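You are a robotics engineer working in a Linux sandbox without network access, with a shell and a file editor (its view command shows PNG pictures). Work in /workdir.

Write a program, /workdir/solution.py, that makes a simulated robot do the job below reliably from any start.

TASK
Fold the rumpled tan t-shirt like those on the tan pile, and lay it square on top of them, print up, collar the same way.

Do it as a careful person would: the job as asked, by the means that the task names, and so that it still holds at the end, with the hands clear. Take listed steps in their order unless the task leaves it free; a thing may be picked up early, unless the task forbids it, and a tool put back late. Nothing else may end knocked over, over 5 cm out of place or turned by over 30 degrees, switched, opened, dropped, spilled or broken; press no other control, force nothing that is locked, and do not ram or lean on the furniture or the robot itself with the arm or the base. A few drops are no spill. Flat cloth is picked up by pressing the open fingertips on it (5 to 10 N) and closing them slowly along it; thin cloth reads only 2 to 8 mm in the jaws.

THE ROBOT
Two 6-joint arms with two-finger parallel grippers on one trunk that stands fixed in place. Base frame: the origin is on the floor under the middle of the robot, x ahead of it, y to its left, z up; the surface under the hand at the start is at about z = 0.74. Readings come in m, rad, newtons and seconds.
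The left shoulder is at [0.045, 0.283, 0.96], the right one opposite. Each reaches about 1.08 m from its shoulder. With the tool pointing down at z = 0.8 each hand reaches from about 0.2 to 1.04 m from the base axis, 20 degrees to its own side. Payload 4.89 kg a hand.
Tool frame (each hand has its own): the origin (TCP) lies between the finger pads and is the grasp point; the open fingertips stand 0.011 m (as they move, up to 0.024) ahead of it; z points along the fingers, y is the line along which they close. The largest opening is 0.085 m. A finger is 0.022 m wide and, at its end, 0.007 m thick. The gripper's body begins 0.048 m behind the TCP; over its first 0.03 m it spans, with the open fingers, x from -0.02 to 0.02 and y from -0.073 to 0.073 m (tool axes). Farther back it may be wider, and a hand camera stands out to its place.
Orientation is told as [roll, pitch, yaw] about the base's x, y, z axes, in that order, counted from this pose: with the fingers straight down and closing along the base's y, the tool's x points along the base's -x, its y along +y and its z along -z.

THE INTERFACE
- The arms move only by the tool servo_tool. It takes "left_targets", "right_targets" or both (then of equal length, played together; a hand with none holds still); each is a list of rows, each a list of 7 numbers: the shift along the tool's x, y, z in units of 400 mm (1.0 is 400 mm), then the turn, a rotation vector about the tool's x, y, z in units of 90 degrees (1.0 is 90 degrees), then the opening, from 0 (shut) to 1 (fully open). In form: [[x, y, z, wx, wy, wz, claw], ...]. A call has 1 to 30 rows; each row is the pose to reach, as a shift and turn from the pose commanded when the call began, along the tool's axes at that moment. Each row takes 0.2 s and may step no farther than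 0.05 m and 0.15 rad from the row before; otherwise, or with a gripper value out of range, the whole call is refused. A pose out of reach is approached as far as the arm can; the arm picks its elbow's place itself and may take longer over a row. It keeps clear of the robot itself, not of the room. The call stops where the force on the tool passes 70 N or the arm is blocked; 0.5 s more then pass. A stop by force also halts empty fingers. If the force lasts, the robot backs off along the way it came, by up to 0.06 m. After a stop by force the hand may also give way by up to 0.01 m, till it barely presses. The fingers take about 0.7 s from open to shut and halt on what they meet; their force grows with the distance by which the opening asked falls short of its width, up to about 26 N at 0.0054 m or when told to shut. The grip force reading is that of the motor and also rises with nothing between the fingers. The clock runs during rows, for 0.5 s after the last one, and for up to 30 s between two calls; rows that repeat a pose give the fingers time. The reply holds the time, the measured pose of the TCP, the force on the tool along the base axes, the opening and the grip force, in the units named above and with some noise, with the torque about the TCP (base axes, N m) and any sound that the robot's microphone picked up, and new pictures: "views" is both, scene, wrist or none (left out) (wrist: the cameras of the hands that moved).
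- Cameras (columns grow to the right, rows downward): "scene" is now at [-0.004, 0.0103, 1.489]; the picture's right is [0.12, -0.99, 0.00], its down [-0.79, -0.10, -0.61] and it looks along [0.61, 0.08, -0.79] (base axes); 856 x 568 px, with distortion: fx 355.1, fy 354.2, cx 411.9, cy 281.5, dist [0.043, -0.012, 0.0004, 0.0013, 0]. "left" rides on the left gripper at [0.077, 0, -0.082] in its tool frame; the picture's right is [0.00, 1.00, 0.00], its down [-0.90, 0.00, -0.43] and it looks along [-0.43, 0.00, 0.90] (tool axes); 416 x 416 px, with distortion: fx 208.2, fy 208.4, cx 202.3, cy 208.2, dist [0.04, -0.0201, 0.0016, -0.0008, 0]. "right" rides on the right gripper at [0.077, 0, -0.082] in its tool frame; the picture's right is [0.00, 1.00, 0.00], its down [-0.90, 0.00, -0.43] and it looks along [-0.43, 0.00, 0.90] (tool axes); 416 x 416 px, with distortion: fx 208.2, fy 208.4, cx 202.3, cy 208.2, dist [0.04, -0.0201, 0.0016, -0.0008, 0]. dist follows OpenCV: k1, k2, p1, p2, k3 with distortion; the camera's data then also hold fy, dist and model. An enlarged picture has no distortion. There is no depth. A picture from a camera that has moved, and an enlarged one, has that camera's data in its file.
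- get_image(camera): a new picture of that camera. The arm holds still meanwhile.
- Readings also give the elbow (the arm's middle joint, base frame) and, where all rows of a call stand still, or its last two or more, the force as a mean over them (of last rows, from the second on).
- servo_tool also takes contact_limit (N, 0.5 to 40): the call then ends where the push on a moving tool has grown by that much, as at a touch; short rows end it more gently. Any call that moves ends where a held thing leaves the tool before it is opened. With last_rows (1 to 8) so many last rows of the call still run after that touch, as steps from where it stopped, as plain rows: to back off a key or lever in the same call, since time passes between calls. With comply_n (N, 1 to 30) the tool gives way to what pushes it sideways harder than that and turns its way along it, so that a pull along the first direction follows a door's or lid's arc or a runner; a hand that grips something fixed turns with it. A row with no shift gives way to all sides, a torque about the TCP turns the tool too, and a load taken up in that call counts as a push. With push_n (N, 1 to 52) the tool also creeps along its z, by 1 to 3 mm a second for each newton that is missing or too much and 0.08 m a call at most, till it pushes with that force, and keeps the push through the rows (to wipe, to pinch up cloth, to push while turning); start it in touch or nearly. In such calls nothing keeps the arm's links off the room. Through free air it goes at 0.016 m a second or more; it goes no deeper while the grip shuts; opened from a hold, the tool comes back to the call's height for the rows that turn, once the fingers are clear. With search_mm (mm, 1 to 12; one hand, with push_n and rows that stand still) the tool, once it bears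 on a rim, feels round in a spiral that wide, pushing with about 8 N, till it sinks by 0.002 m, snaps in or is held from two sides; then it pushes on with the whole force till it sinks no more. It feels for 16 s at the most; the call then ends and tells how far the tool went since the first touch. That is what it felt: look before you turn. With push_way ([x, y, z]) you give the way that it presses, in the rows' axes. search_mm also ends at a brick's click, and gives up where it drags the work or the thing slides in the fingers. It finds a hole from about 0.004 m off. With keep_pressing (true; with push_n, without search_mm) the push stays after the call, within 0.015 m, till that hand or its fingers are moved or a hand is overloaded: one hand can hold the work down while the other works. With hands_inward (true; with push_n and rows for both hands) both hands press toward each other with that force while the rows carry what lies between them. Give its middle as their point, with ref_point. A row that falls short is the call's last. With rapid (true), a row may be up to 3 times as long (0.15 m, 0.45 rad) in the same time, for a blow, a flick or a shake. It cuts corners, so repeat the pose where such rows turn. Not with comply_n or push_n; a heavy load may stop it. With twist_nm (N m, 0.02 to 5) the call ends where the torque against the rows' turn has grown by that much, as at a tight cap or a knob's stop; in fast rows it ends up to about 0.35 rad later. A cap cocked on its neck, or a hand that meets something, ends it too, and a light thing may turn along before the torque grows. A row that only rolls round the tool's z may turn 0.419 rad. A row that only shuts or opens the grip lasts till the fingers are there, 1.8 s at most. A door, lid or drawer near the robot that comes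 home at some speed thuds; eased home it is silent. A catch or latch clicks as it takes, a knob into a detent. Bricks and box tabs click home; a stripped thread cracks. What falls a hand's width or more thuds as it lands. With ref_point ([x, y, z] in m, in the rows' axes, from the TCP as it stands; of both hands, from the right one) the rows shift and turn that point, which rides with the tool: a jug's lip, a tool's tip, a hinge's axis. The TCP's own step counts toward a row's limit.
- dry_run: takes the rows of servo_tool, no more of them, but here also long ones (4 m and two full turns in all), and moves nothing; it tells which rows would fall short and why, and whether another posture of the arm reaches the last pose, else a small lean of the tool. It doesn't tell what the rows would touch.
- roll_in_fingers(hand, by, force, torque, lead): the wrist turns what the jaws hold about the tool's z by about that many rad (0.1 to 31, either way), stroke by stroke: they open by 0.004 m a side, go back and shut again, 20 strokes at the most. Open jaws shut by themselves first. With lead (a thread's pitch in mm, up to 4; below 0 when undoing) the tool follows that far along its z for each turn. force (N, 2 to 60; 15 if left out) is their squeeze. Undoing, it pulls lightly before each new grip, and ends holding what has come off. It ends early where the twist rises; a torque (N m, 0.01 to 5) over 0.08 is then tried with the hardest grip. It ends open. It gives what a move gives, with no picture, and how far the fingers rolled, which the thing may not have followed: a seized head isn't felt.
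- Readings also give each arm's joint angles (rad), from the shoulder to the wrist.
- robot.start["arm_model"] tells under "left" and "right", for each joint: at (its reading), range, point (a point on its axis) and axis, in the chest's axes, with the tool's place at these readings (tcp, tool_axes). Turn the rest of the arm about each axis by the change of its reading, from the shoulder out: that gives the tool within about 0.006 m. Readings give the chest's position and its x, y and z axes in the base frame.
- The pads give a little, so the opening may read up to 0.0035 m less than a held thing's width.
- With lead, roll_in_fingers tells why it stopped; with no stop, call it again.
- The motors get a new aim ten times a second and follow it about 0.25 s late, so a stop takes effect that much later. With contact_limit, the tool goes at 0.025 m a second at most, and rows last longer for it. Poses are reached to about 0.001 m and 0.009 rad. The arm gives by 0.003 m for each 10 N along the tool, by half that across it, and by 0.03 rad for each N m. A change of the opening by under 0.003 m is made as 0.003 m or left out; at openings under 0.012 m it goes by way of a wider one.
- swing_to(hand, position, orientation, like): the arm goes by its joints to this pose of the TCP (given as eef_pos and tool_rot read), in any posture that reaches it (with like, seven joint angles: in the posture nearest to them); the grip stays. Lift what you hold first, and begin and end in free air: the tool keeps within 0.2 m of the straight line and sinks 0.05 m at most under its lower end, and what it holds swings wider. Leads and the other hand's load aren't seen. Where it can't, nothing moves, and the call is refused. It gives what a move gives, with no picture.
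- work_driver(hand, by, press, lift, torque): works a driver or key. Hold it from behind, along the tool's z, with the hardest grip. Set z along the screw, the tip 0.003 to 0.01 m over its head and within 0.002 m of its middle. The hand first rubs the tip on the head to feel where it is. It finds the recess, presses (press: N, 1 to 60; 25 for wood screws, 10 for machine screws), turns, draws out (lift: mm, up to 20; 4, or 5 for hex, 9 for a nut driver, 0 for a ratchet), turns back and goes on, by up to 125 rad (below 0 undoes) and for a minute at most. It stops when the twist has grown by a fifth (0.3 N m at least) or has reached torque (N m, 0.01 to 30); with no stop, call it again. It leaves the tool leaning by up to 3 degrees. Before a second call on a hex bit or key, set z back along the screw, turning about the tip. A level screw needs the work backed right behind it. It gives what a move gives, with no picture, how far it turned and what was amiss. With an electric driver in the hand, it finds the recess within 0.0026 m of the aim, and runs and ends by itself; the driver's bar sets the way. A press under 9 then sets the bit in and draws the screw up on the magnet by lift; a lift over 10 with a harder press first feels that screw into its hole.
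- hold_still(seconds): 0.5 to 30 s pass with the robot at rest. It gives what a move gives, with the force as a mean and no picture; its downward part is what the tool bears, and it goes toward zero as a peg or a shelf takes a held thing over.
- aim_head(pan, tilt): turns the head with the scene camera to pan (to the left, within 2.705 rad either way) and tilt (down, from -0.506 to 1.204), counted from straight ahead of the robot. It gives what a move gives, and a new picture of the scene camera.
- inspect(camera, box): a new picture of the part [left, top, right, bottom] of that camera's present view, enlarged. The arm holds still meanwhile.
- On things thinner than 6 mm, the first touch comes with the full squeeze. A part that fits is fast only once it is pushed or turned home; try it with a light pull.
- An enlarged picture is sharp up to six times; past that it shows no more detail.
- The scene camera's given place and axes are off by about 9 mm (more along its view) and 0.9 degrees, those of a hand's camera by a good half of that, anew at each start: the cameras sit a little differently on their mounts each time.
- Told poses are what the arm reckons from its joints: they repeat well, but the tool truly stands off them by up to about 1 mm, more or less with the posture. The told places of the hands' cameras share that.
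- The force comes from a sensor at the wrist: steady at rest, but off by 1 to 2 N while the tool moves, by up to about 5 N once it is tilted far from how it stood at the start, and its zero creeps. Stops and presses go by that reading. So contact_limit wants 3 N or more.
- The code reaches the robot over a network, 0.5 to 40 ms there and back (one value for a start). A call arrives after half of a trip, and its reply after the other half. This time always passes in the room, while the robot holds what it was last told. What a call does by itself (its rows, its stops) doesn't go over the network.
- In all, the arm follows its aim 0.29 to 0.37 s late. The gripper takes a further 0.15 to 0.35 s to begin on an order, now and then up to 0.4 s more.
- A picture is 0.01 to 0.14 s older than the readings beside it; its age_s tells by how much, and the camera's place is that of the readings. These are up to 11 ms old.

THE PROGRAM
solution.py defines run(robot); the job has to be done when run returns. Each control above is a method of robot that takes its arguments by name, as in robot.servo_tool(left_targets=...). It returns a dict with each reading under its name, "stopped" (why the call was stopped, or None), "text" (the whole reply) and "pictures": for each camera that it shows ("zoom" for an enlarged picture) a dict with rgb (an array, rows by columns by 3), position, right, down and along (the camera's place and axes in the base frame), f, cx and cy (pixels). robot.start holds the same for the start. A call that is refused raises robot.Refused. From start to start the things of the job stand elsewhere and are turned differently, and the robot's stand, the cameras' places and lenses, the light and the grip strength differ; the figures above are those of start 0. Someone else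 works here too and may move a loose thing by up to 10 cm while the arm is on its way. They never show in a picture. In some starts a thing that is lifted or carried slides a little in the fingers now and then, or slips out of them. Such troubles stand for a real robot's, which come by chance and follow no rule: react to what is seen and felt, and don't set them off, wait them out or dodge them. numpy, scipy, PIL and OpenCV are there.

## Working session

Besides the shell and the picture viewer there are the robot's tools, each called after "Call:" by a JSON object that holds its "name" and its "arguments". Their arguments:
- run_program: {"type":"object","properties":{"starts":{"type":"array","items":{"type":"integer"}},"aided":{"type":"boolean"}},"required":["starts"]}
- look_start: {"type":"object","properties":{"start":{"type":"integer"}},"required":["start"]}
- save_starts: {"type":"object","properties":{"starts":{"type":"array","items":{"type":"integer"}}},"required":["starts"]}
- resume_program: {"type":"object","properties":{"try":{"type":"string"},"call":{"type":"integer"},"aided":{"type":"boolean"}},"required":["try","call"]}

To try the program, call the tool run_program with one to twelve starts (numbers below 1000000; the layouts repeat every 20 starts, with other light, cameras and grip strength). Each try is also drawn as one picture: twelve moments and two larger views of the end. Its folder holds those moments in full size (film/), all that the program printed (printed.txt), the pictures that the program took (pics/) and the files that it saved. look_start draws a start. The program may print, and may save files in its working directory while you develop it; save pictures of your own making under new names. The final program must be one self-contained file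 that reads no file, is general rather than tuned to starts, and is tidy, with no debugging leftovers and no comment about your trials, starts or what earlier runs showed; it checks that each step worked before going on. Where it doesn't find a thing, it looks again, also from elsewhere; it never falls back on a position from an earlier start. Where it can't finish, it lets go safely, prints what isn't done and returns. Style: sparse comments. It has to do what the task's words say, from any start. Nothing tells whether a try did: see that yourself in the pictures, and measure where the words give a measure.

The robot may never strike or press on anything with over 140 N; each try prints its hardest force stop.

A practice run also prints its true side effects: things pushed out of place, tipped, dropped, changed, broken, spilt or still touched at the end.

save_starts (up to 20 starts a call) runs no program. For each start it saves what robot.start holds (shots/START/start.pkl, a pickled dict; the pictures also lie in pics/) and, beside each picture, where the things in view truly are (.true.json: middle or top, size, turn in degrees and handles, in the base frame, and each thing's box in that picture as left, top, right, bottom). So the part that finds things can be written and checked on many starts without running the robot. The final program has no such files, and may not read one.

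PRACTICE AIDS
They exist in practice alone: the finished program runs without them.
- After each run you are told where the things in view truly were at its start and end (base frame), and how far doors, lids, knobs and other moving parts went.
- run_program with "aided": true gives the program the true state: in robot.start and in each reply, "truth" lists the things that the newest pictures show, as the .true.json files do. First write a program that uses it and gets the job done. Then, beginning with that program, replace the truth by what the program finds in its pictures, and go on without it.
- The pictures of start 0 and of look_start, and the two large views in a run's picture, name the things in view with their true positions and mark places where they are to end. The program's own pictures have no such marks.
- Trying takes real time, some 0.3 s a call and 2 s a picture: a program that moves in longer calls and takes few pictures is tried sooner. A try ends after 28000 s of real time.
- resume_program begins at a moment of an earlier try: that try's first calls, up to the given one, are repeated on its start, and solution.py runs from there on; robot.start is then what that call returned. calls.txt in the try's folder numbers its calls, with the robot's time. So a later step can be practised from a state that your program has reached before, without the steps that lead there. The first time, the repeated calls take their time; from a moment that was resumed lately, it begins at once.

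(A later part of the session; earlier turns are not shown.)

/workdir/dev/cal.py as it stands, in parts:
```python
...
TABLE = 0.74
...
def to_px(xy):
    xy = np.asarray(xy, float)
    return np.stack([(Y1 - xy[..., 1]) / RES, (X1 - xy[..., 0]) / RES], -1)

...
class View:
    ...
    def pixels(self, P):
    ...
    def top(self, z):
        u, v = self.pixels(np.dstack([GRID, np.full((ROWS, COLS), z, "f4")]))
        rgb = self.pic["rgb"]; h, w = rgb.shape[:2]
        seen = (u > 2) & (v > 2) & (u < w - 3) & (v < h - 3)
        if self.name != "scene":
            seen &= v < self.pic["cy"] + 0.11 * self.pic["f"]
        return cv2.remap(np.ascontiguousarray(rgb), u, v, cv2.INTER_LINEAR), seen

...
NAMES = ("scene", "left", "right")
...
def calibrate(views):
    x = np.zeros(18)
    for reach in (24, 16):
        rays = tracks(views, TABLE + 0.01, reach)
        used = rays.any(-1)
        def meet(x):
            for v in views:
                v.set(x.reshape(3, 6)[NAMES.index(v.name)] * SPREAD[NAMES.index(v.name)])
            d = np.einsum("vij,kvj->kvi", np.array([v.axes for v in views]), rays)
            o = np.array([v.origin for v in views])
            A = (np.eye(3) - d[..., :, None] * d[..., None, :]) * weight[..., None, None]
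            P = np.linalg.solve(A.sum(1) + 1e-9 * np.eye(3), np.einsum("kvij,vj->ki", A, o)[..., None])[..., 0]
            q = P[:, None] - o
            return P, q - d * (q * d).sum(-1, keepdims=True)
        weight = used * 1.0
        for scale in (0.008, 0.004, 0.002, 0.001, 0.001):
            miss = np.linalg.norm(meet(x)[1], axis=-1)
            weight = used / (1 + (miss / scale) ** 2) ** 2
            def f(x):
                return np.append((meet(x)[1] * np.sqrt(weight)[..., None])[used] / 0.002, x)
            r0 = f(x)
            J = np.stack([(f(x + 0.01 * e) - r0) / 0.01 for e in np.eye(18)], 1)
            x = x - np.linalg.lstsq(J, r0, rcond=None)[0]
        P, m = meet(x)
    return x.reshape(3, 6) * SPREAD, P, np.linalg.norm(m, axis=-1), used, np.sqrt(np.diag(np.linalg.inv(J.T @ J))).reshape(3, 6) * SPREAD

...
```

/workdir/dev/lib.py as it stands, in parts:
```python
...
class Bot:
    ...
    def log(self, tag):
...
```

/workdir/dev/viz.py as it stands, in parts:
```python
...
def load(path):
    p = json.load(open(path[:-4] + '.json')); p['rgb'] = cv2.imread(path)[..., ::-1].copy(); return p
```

```bash
cd /workdir; cat > /tmp/s.py <<'E'
import sys; sys.path.insert(0,'dev')
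from cal import *
rows=[]
for k in (0,2,4,13,16,17):
    d=f'runs/005_start{k}'; m=np.load(d+'/mount.npy')
    P=pickle.load(open(d+'/look_1.pkl','rb')); row=[]
    for i,n in enumerate(NAMES):
        rgb,seen=View(n,P[n],m[i]).top(0.743)
        L=np.log(cv2.GaussianBlur(rgb.astype('f4'),(0,0),1.2)+4)
        s=2*L[...,1]-L[...,0]-L[...,2]
        im=cv2.applyColorMap(np.clip(128+s*400,0,255).astype('u1'),cv2.COLORMAP_TURBO)*seen[...,None]
        if i==0: row.append(rgb[...,::-1])
        row.append(im)
    rows.append(cv2.resize(np.hstack(row),None,fx=.42,fy=.42,interpolation=cv2.INTER_AREA))
cv2.imwrite('pics/t.png',np.vstack(rows))
E
python /tmp/s.py
```

```text
(no output)
```

View /workdir/pics/t.png

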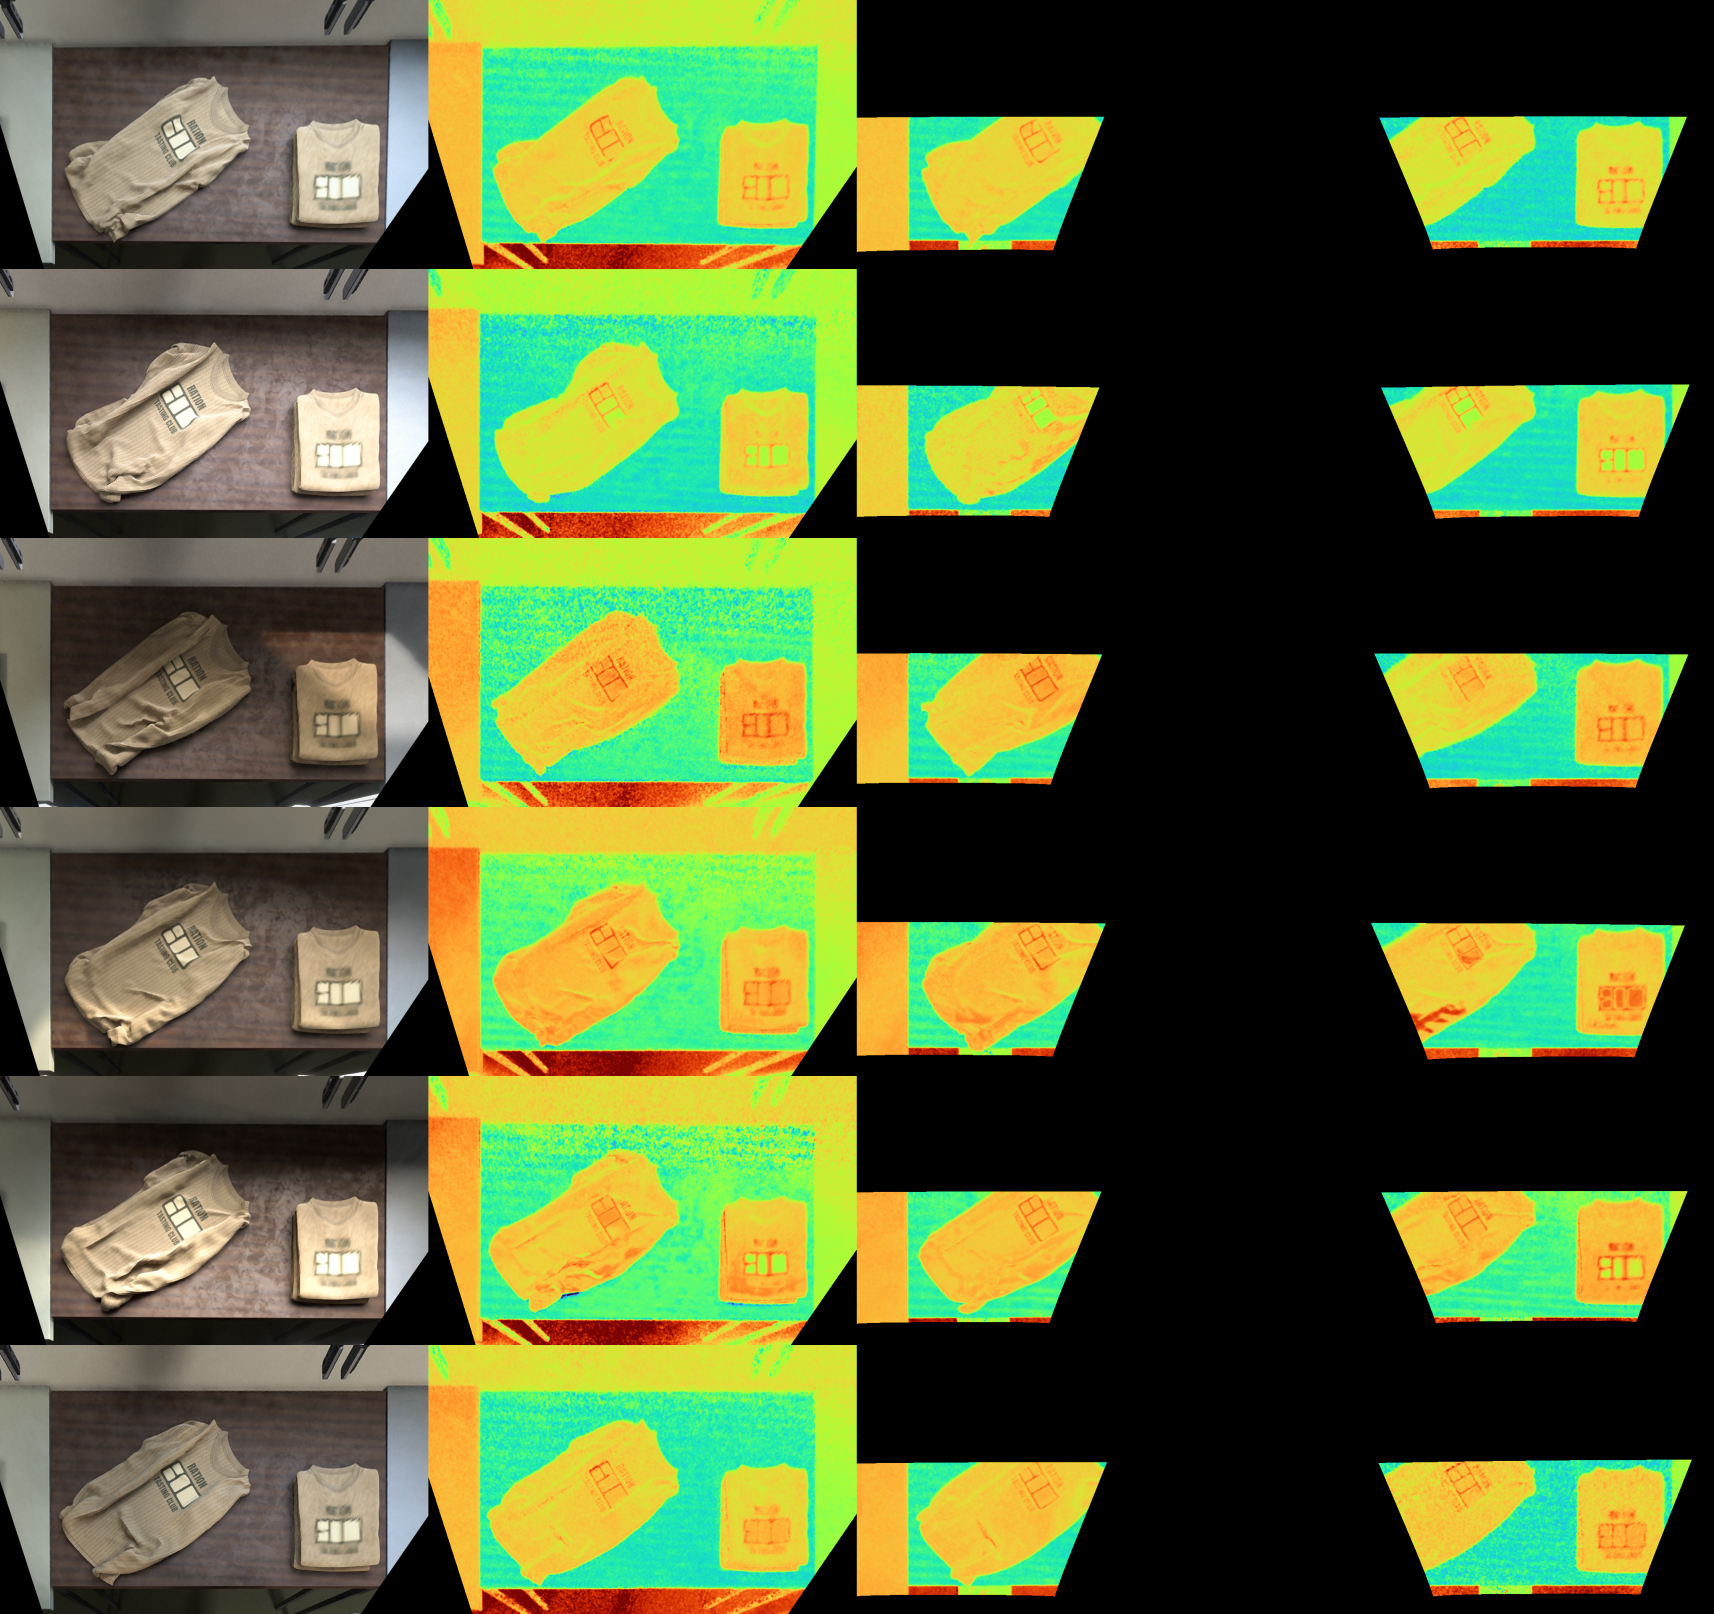

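```bash
cd /workdir; grep -v own runs/005_start16/log.txt | sed -n '11,17p' | cut -c1-300; grep -v own runs/005_start13/log.txt | grep -E "push5|shut5" | cut -c1-300; grep -v own runs/005_start17/log.txt | grep -E "push5|shut5" | cut -c1-300; sed -n 20,30p runs/005_start16/calls.txt | cut -c1-250; for k in 0 1 2 3 4 8 13 15 16 17; do grep -E "^\[(hang2|laid2)" runs/005_start$k/log.txt | sed -E 's/.*l p=[^F]*F=(\[[^]]*\]).*r p=[^F]*F=(\[[^]]*\]).*/\1 \2/' | tr '\n' ' '; echo; done
```

```text
[push2 0] t=50.5 real=632 stop= | l p=[0.5362, 0.329, 0.7695] F=[-1.0, 0.7, 8.4] o=0.0354 g=0.6 | r p=[0.8332, -0.1072, 0.7653] F=[-1.6, -0.2, 8.6] o=0.036 g=1.2
[shut2] t=53.1 real=683 stop= | l p=[0.5374, 0.3294, 0.7714] F=[1.1, -0.8, 8.7] o=0.0071 g=17.2 | r p=[0.8335, -0.1073, 0.7666] F=[0.3, 1.0, 8.0] o=0.0048 g=13.1
[reshut] t=59.8 real=799 stop= | l p=[0.5374, 0.3294, 0.7714] F=[0.8, -0.5, 8.7] o=0.0071 g=18.4 | r p=[0.8336, -0.1074, 0.767] F=[-0.7, 0.2, 2.7] o=0.0061 g=3.7
[hang2] t=63.5 real=870 stop= | l p=[0.7872, 0.3237, 1.2783] F=[2.5, -21.0, -0.1] o=0.0065 g=16.1 | r p=[0.8589, -0.2903, 1.2776] F=[-3.1, 20.0, 1.0] o=0.0044 g=19.8
[laid2] t=64.9 real=899 stop=stopped in row 4 (left hand): the force on the tool passed its limit a | l p=[0.7622, 0.3312, 1.2156] F=[-0.3, -3.2, -0.5] o=0.0024 g=8.6 | r p=[0.8332, -0.2996, 1.2135] F=[-0.1, 3.1, 0.9] o=0.0044 g=20.1
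[2] t=73.4 real=998 stop= | l p=[0.5002, 0.2796, 1.1529] F=[0.0, -0.5, 0.0] o=0.0258 g=0.1 | r p=[0.4995, -0.2803, 1.1528] F=[-0.4, -0.2, 0.2] o=0.0252 g=0.0
[push3 0] t=81.3 real=1149 stop= | l p=[0.7226, -0.0922, 0.7649] F=[-1.6, 0.7, 9.0] o=0.0357 g=0.6 | r p=[0.8602, -0.3133, 0.7839] F=[-0.4, 0.6, 11.4] o=0.036 g=1.6
[push5] t=122.6 real=1541 stop= | l p=[0.3727, 0.3092, 0.7632] F=[-1.7, 0.3, 8.7] o=0.0611 g=2.3 | r p=[0.6259, 0.3069, 0.7652] F=[-1.7, -1.7, 10.1] o=0.0611 g=2.7
[shut5] t=123.7 real=1561 stop=stopped in row 3 (left hand): the force on the tool passed its limit a | l p=[0.3829, 0.3093, 0.7658] F=[-0.5, 0.4, 5.5] o=0.0211 g=1.4 | r p=[0.6152, 0.309, 0.7706] F=[-2.2, -0.4, 5.2] o=0.0023 g=38.6
[push5 2] t=116.8 real=1451 stop= | l p=[0.3766, 0.2644, 0.7586] F=[-0.5, 0.7, 9.0] o=0.0607 g=1.6 | r p=[0.6246, 0.2648, 0.7646] F=[-1.7, -0.5, 9.0] o=0.0612 g=2.4
[shut5] t=118.7 real=1481 stop=stopped in row 1 (left hand): the force on the tool passed its limit a | l p=[0.378, 0.2638, 0.764] F=[0.6, 0.4, 0.0] o=0.0 g=17.5 | r p=[0.6247, 0.2657, 0.7709] F=[0.3, 0.1, 2.8] o=0.004 g=21.5
20 53.1 s servo_tool
21 59.8 s servo_tool
22 63.5 s servo_tool
23 64.9 s servo_tool
24 68.4 s servo_tool
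25 69.7 s servo_tool
26 73.4 s servo_tool
27 73.4 s inspect
28 76.9 s servo_tool
29 80.0 s servo_tool
30 81.3 s servo_tool
[0.5, -2.9, -0.5] [-1.0, 4.0, -0.9] [0.7, -2.7, 0.3] [-0.1, 3.4, -0.2] 
[0.2, 0.4, 1.0] [0.0, 1.3, -0.9] [0.2, -0.8, -0.1] [0.7, 0.1, 0.4] 
[-0.8, -4.2, -0.9] [-1.2, 2.5, -0.7] [-0.5, 0.4, -0.7] [0.2, -0.3, -0.4] 
[1.0, -6.9, -0.3] [-0.8, 7.1, -1.6] [0.8, -7.8, -0.2] [-0.3, 6.9, 0.7] 
[0.8, -2.5, -1.5] [0.2, 2.5, -0.6] [1.0, -2.0, -0.5] [0.9, 3.2, 0.8] 
[0.4, -3.5, 0.4] [-0.4, 3.9, -0.5] [0.0, -3.5, 0.7] [0.0, 3.7, 0.1] 
[2.2, -8.5, -0.9] [-1.8, 7.6, -1.8] [1.1, -10.8, 0.0] [-1.4, 11.0, 1.5] 
[0.8, -2.5, -0.5] [-1.1, 3.5, -0.3] [1.2, -2.7, 0.5] [0.4, 3.0, 1.0] 
[2.5, -21.0, -0.1] [-3.1, 20.0, 1.0] [-0.3, -3.2, -0.5] [-0.1, 3.1, 0.9] 
[-0.5, -0.8, -0.7] [-0.6, 0.7, 0.0] [0.6, -0.8, -0.5] [0.4, 0.7, 0.5] 
```

View /workdir/runs/005_start16/film.png

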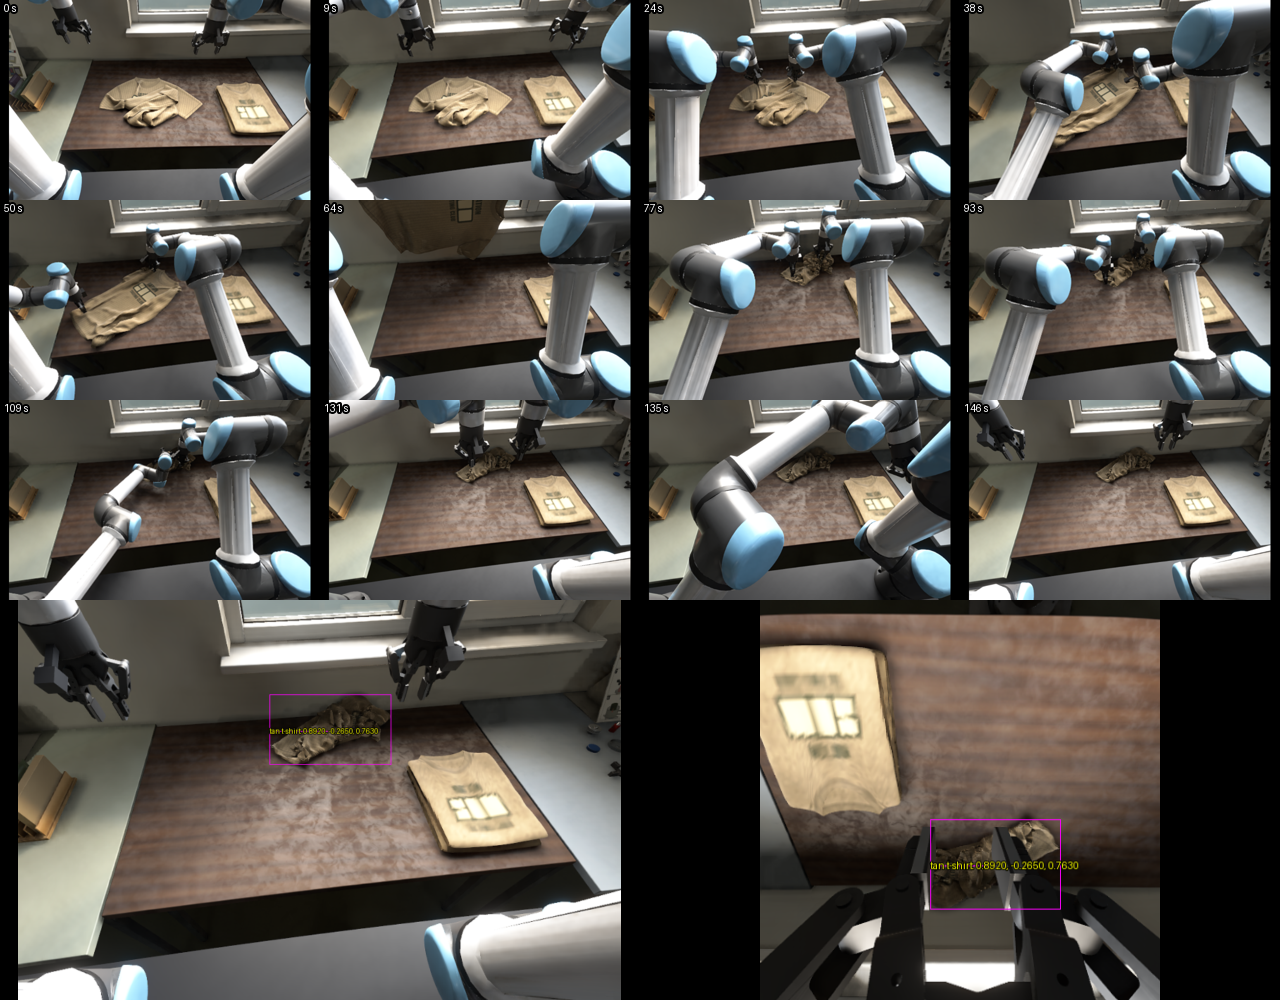

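```bash
cd /workdir; python - <<'E'
s=open('dev/cal.py').read()
s=s.replace('''            miss = np.linalg.norm(meet(x)[1], axis=-1)
''','''            P, off = meet(x)
            miss = np.linalg.norm(off, axis=-1)
            sure = miss.max(1, where=used, initial=0) < 2 * scale
            flat = sure & (abs(P[:, 2] - np.percentile(P[sure, 2], 25)) < 0.003)
''')
s=s.replace('''                return np.append((meet(x)[1] * np.sqrt(weight)[..., None])[used] / 0.002, x)''','''                P, off = meet(x)
                return np.r_[(off * np.sqrt(weight)[..., None])[used].ravel() / 0.002, x, (P[flat, 2].mean() - TABLE - 0.003) / 0.0007]''')
open('dev/cal.py','w').write(s)
E
python dev/cal.py; cat > /tmp/s.py <<'E'
import sys; sys.path.insert(0,'dev')
from cal import *
import re
def grid(im):
    for x in np.arange(.2,1.01,.05):
        for y in np.arange(-.8,.5,.05):
            c=to_px([x,y]).round().astype(int); cv2.drawMarker(im,tuple(map(int,c)),(0,255,255),0,5 if abs(x*10-round(x*10))+abs(y*10-round(y*10))<.01 else 2)
    return im
def owns(d):
    L=open(d+'/log.txt').read().split('\n'); out={}
    for a,b in zip(L,L[1:]):
        m=re.match(r'\[(\d)\]',a)
        if m and 'own' in b: out[m.group(1)]=np.array(re.findall(r'\[([-\d.]+), ([-\d.]+), ([-\d.]+)\]',b),float)
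    return out
rows=[]
for k in (0,8):
    d=f'runs/005_start{k}'; m=np.load(d+'/mount.npy')
    P=pickle.load(open(d+'/look_2.pkl','rb'))
    a=View('scene',P['scene'],m[0]).top(0.743)[0][...,::-1].copy()
    P=pickle.load(open(d+'/cal_c.pkl','rb'))
    b=View('right',P['right'],m[2]).top(0.777)[0][...,::-1].copy()
    a[:,670:]=b[:,670:]; grid(a)
    for p in owns(d)['2']: cv2.drawMarker(a,tuple(map(int,to_px(p[:2]).round())),(0,0,255),1,9)
    for sx in (-1,1):
        for sy in (-1,1):
            p=np.array([.516,-.563])+Rot.from_euler('z',1,degrees=True).as_matrix()[:2,:2]@[sx*.186,sy*.143]; cv2.drawMarker(a,tuple(map(int,to_px(p).round())),(0,0,255),1,9)
    rows.append(cv2.resize(a[170:560,170:920],None,fx=2,fy=2,interpolation=cv2.INTER_CUBIC))
cv2.imwrite('pics/t.png',np.vstack(rows))
E
python /tmp/s.py
```

```text
0 1.0s [102  34  84  19  29  22  14  13  38] med 0.0003 z [739.8 741.2 743.2 763.2 774.1] [-1.7 -3.6 11.3 -4.2 -4.  -2.5 -0.7  0.2 -9.9  1.5  0.  -0.5  2.  -2.6  1.4 -4.  -3.9 -3.1]
[3.7 4.  1.7 4.  3.6 2.7 1.4 1.7 1.5 3.9 2.7 2.8 1.1 1.3 1.5 3.1 2.2 2.2]
1 1.0s [98 37 69 20 25 34 14 18 27] med 0.0003 z [740.  740.8 743.1 746.7 776.2] [  2.3   1.6   5.7  -5.8  12.2  -8.5   1.3  -2.3 -12.8   2.9   5.6   4.6   5.5  -1.7   9.5   4.1  -1.2  -2.2]
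2 1.0s [112  39  86  33  31  38  12  24  29] med 0.0003 z [738.5 739.5 742.6 745.6 773.8] [ 3.6 -5.3 20.7  9.5  6.1 -2.9 -1.  -1.5  9.8  4.4  4.8  2.8 -4.1 -1.8  4.7 -0.5 -3.  -6.7]
3 0.9s [97 33 82 22 29 16 11 13 39] med 0.0003 z [737.3 738.5 743.  756.1 774.8] [ 2.1  1.3  1.5  1.  -3.1 -9.2  1.2 -2.4  2.6  3.2  6.7  0.3 -0.6  0.3 -0.5  1.6 -0.9  2.1]
4 1.0s [118  37  83  26  41  27  21  13  40] med 0.0004 z [739.6 740.7 742.8 752.2 775. ] [  3.    2.4 -23.2  -5.5   1.7   1.7  -2.4   1.    8.5  -1.3  -4.7   1.8   1.6  -2.3  -8.3 -10.6   2.8   1.3]
8 0.9s [90 41 79 22 13 25 13 17 36] med 0.0003 z [738.2 741.7 743.4 758.3 773.3] [  2.1   4.2   9.9  -6.7  -0.1 -12.6  -4.6  -3.5   4.   -1.3  -1.6  -9.    6.2   1.8  -8.3   2.6   2.4   3.8]
13 1.0s [121  44  82  37  28  39   9  21  34] med 0.0003 z [739.2 741.2 742.5 744.8 775.5] [ -2.3   2.9  -4.4 -10.5  -1.8  -0.2  -3.3  -1.2  -2.4   0.5   3.2   1.2   3.5  -1.   -6.2   5.4   5.6   8.7]
15 1.0s [119  30  81  32  37  34  23  14  27] med 0.0003 z [740.  741.  743.2 745.9 776.2] [ 3.6  0.9 -6.8 -1.8 11.4 10.6  1.5 -0.2 -2.4 -2.1  0.3 -7.2 -1.6 -0.9 -7.1 -5.3  1.2  1.6]
16 0.9s [101  28  75  24  39  23   5  11  27] med 0.0003 z [741.4 741.8 742.5 743.6 766.9] [ 2.5 -1.   6.4  6.1  5.3  1.3  4.1  0.4  3.  -3.2  3.6  0.3 -3.3  1.4  6.  -7.   0.1 -0.7]
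17 0.9s [113  40  89  30  25  33  15  20  40] med 0.0003 z [737.3 740.4 742.9 757.3 774.5] [-1.5 -6.5  2.8 15.5 -2.4 -0.9 -1.7 -2.6 -3.5  5.4 -8.6 -1.3 -2.   0.5 -4.4  4.  -2.4 -3.5]
```

View /workdir/pics/t.png

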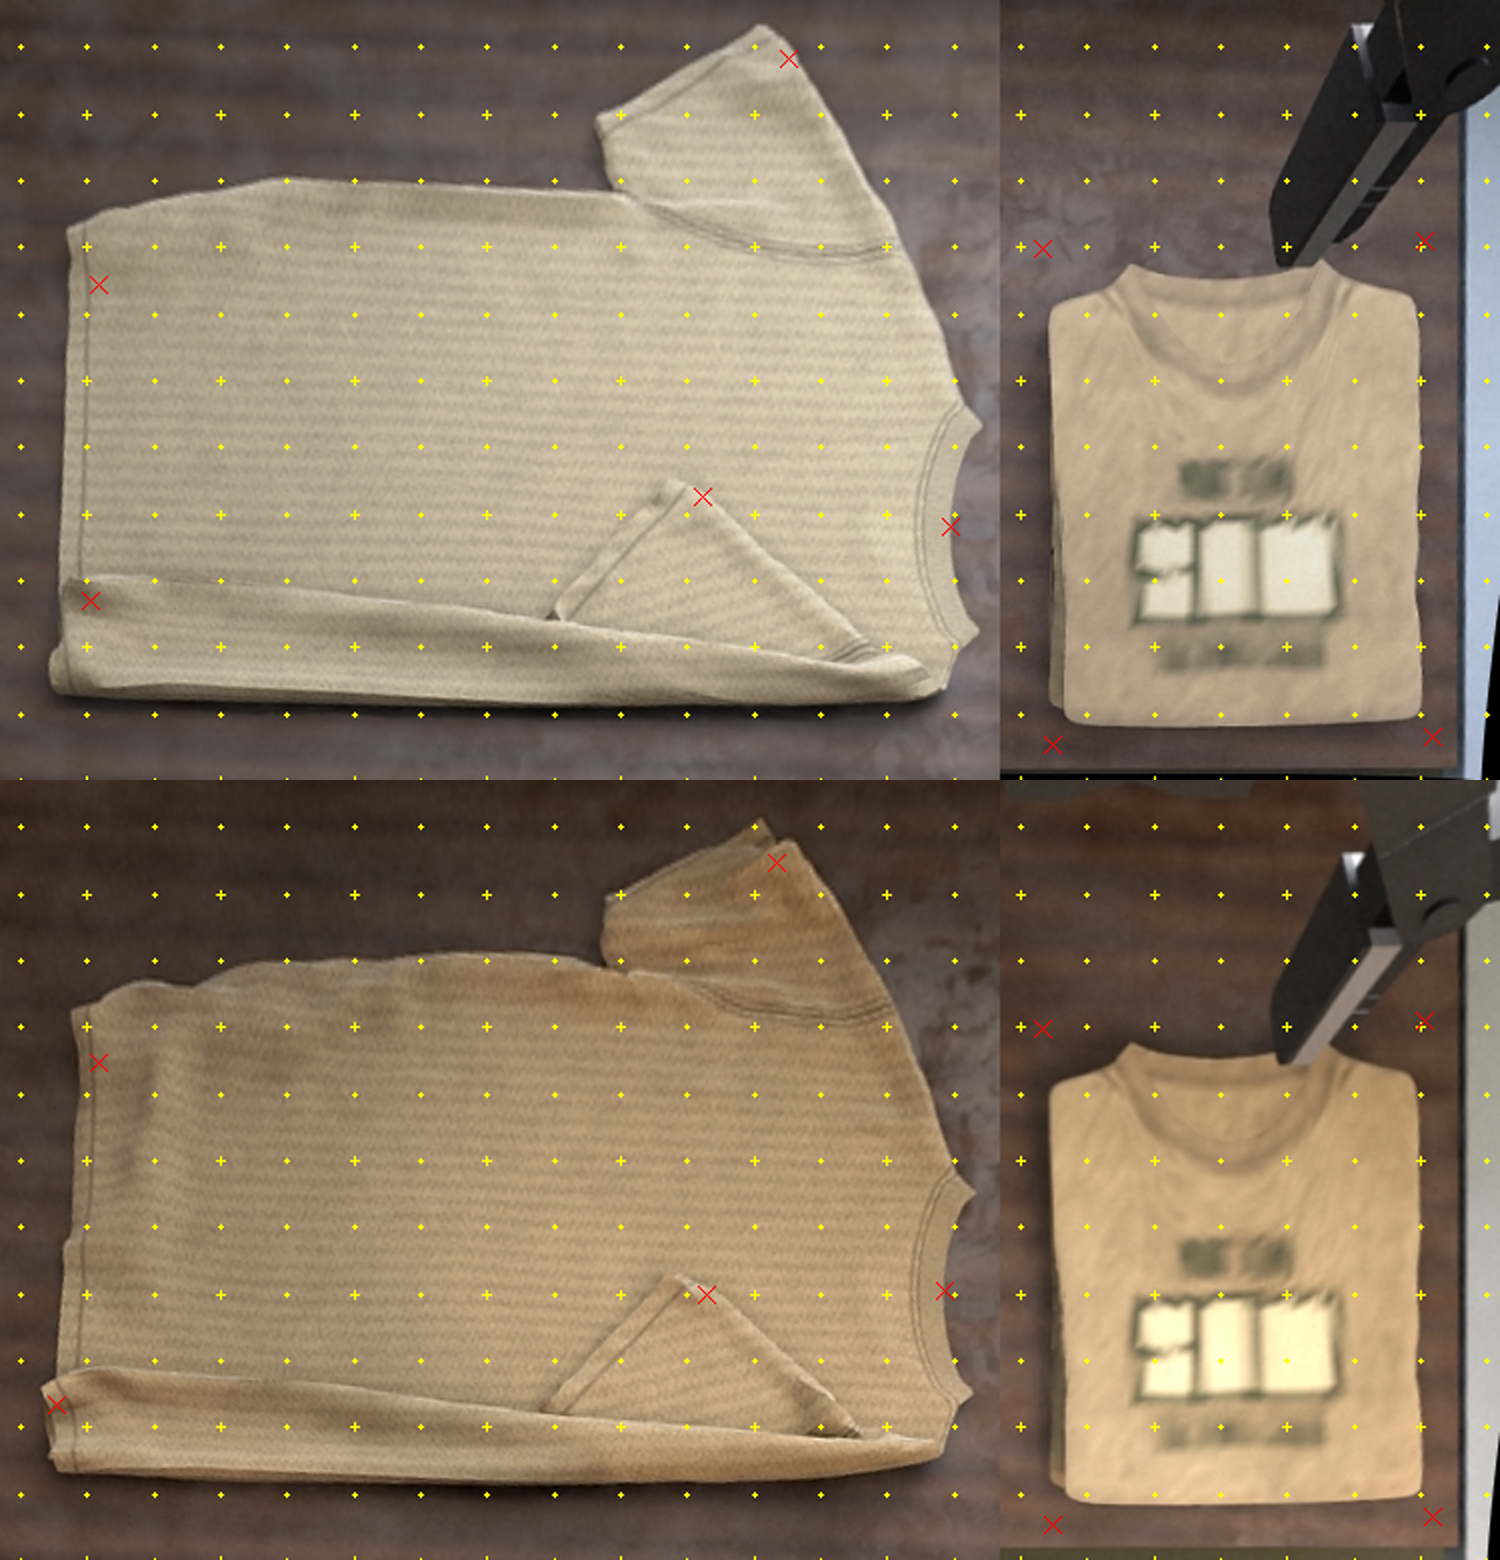

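```bash
cd /workdir
ls runs/003_start0 runs/003_start0/pics | tr '\n' ' '; cat dev/e2.py; python - <<'E'
import sys,glob; sys.path.insert(0,'dev')
from viz import *
ims=[]
for k in (0,3,4):
    fs=sorted(glob.glob(f'runs/003_start{k}/pics/*_scene.png'))
    ims.append(top(load(fs[-1]),0.743,(0.2,1.0),(-0.45,0.5),0.0018))
cv2.imwrite('pics/t.png',np.hstack(ims))
E
```

```text
runs/003_start0: calls.txt film film.png pics printed.txt solution.py  runs/003_start0/pics: 000_left.json 000_left.png 000_right.json 000_right.png 000_scene.json 000_scene.png 007_scene.json 007_scene.png 008_scene.json 008_scene.png 009_scene.json 009_scene.png 010_left.json 010_left.png 010_right.json 010_right.png 012_left.json 012_left.png 012_right.json 012_right.png 012_scene.json 012_scene.png 013_zoom.json 013_zoom.png 
def run(robot):
    b = Bot(robot)
    var = {0.5077: "A", 0.5861: "B", 0.5961: "C"}[robot.start["left_eef_pos"][0]]
    t = truth(robot.start); print(var, t)
    neck = np.array(t["neck"]); a, c = np.array(t["own_corners"][2]), np.array(t["own_corners"][3])
    yaw = np.arctan2(-(c - a)[0], (c - a)[1]) - 0.045
    ex, ey = unit(yaw), unit(yaw + np.pi / 2)
    u, v = {"A": (0.185, 0.075), "B": (0.188, 0.07), "C": (0.15, 0.053)}[var]
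    g = {h: neck - v * ex + SIDE[h] * u * ey for h in HANDS}
    rel = {"left": 0.55, "right": -0.55 + np.pi} if var != "B" else {"left": 0.55 - np.pi / 2, "right": -0.55 + np.pi / 2}
    R = {h: ori(yaw + rel[h]) for h in HANDS}
    b.through([{h: (None, ori((yaw + rel[h]) / 2)) for h in HANDS}])
    pinch(b, {h: (g[h], R[h]) for h in HANDS}, opening=0.035 if var == "B" else 0.04)
    c0 = (g["left"] + g["right"]) / 2
    s = u - (0.0 if var == "B" else 0.01)
    ztop = 1.40 + 0.075 - v
    keys = [(c0, yaw, u), (c0 + 0.1 * UP, yaw, s), (np.array([0.6, 0.0, 1.1]), 0.0, s), (np.array([0.53, -0.05, ztop]), -0.6, s),
            (np.array([0.53, -0.27, ztop]), -np.pi / 2, s)]
    def ways(keys):
        out = []
        for (p0, a0, s0), (p1, a1, s1) in zip(keys, keys[1:]):
            n = int(np.ceil((np.linalg.norm(p1 - p0) + abs(a1 - a0) * s1) / 0.085))
            for k in range(1, n + 1):
                f = k / n; p, a_, s_ = p0 + f * (p1 - p0), a0 + f * (a1 - a0), s0 + f * (s1 - s0)
                w = {}
                for h in HANDS:
                    tip = p + SIDE[h] * s_ * unit(a_ + np.pi / 2)
                    Q = leaned(h, tip, ori(a_ + rel[h]), 0.78)
                    w[h] = (tcp(tip, Q), Q)
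                out.append(w)
        return out
    b.through(ways(keys), views="scene"); b.log("hang"); print(truth(b.last))
    keys = [keys[-1], (np.array([0.53, -0.24, ztop - 0.08]), -np.pi / 2, s), (np.array([0.53, 0.28, 0.80]), -np.pi / 2, s), (np.array([0.53, 0.37, 0.755]), -np.pi / 2, s)]
    b.through(ways(keys), views="scene"); b.log("laid"); print(truth(b.last))
    b.go(left=(None, None, 0.5), right=(None, None, 0.5), views="wrist"); b.log("open")
    b.through([{h: (b.pos(h) + 0.1 * UP,) for h in HANDS}, {"right": (np.array([0.45, 0.0, 0.95]), ori(0.5))}])
    park(b, views="both"); b.log("park"); print(truth(b.last))
    robot.inspect(camera="scene", box=[200, 130, 680, 450])
```

View /workdir/pics/t.png

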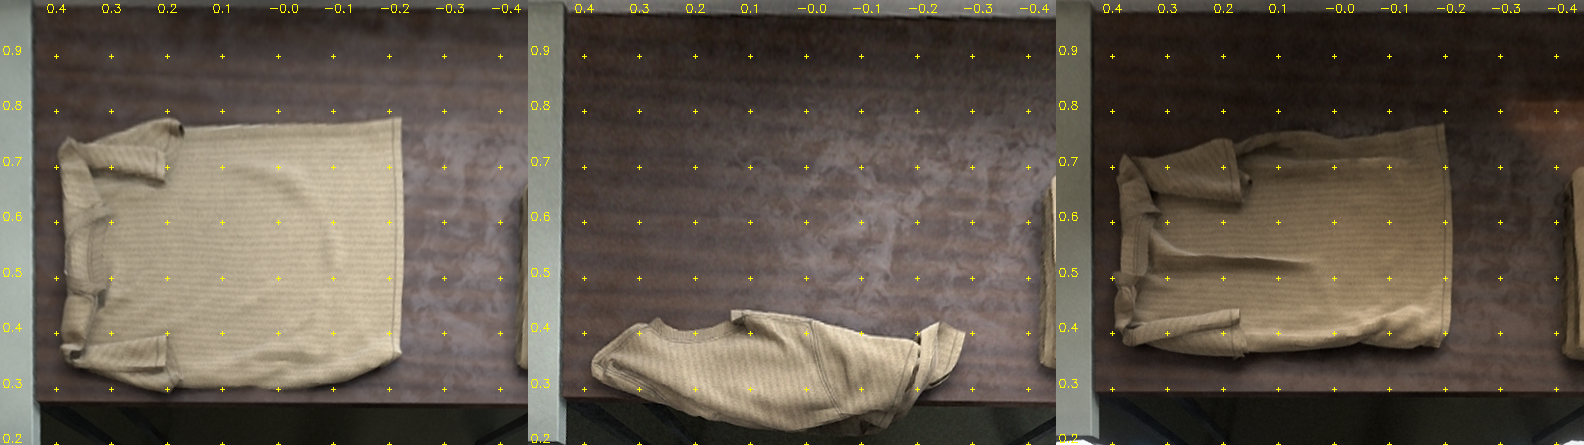

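```bash
cd /workdir; cat > /tmp/s.py <<'E'
import sys; sys.path.insert(0,'dev')
from cal import *
import viz
d='runs/005_start0'; m=np.load(d+'/mount.npy')
P=pickle.load(open(d+'/look_2.pkl','rb'))
sc=viz.load(d+'/pics/001_scene.png')
for k in ('position','right','down','along'): sc[k]=np.array(sc[k])
ims=[]
for v in (View('scene',sc,m[0]),View('right',P['right'],m[2])):
    im=v.pic['rgb'][...,::-1].copy(); f=1 if v.name=='scene' else 2
    im=cv2.resize(im,None,fx=f,fy=f)
    for (x,z,col) in ((.97,.74,(0,255,255)),(.93,.9,(0,0,255)),(.97,.9,(0,255,0)),(.97,.95,(255,0,0)),(1.0,.9,(255,0,255))):
        u,w=v.pixels(np.array([[x,y,z] for y in np.arange(-.7,.3,.05)]))
        for a,b in zip(u,w): cv2.circle(im,(int(a*f),int(b*f)),2,col,-1)
    ims.append(im)
ims[0]=np.pad(ims[0],((0,832-568),(0,0),(0,0)))
cv2.imwrite('pics/t.png',np.hstack(ims))
E
python /tmp/s.py; python - <<'E'
import json
for k in range(20):
    t=json.load(open(f'/workdir/shots/{k}/pics/000_scene.true.json'))['things']
    p=[a['centre'] for a in t if a['name'].startswith('folded')]
    n=[a['neck'] for a in t if a['name']=='tan t-shirt']
    print(k,p[:1],n)
E
```

```text
0 [[0.516, -0.563, 0.769]] [[0.775, 0.041, 0.742]]
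1 [[0.516, -0.563, 0.769]] [[0.765, 0.098, 0.742]]
2 [[0.516, -0.563, 0.769]] [[0.682, 0.088, 0.742]]
3 [[0.516, -0.563, 0.769]] [[0.679, 0.005, 0.742]]
4 [[0.516, -0.563, 0.769]] [[0.732, 0.056, 0.742]]
5 [[0.566, -0.613, 0.769]] [[0.774, 0.026, 0.742]]
6 [[0.566, -0.563, 0.769]] [[0.738, 0.047, 0.742]]
7 [] [[0.873, 0.053, 0.742]]
8 [[0.516, -0.563, 0.769]] [[0.73, 0.094, 0.742]]
9 [[0.566, -0.613, 0.769]] [[0.823, -0.027, 0.742]]
10 [[0.516, -0.513, 0.769]] [[0.747, 0.123, 0.742]]
11 [[0.516, -0.612, 0.769]] [[0.74, 0.079, 0.742]]
12 [[0.616, -0.463, 0.769]] [[0.858, 0.188, 0.742]]
13 [] [[0.761, 0.098, 0.742]]
14 [] [[0.849, 0.103, 0.742]]
15 [[0.516, -0.562, 0.769]] [[0.771, 0.081, 0.742]]
16 [[0.516, -0.563, 0.769]] [[0.767, 0.017, 0.742]]
17 [[0.516, -0.563, 0.769]] [[0.775, -0.001, 0.742]]
18 [[0.616, -0.513, 0.769]] [[0.852, 0.071, 0.742]]
19 [[0.616, -0.563, 0.769]] [[0.879, 0.042, 0.742]]
```

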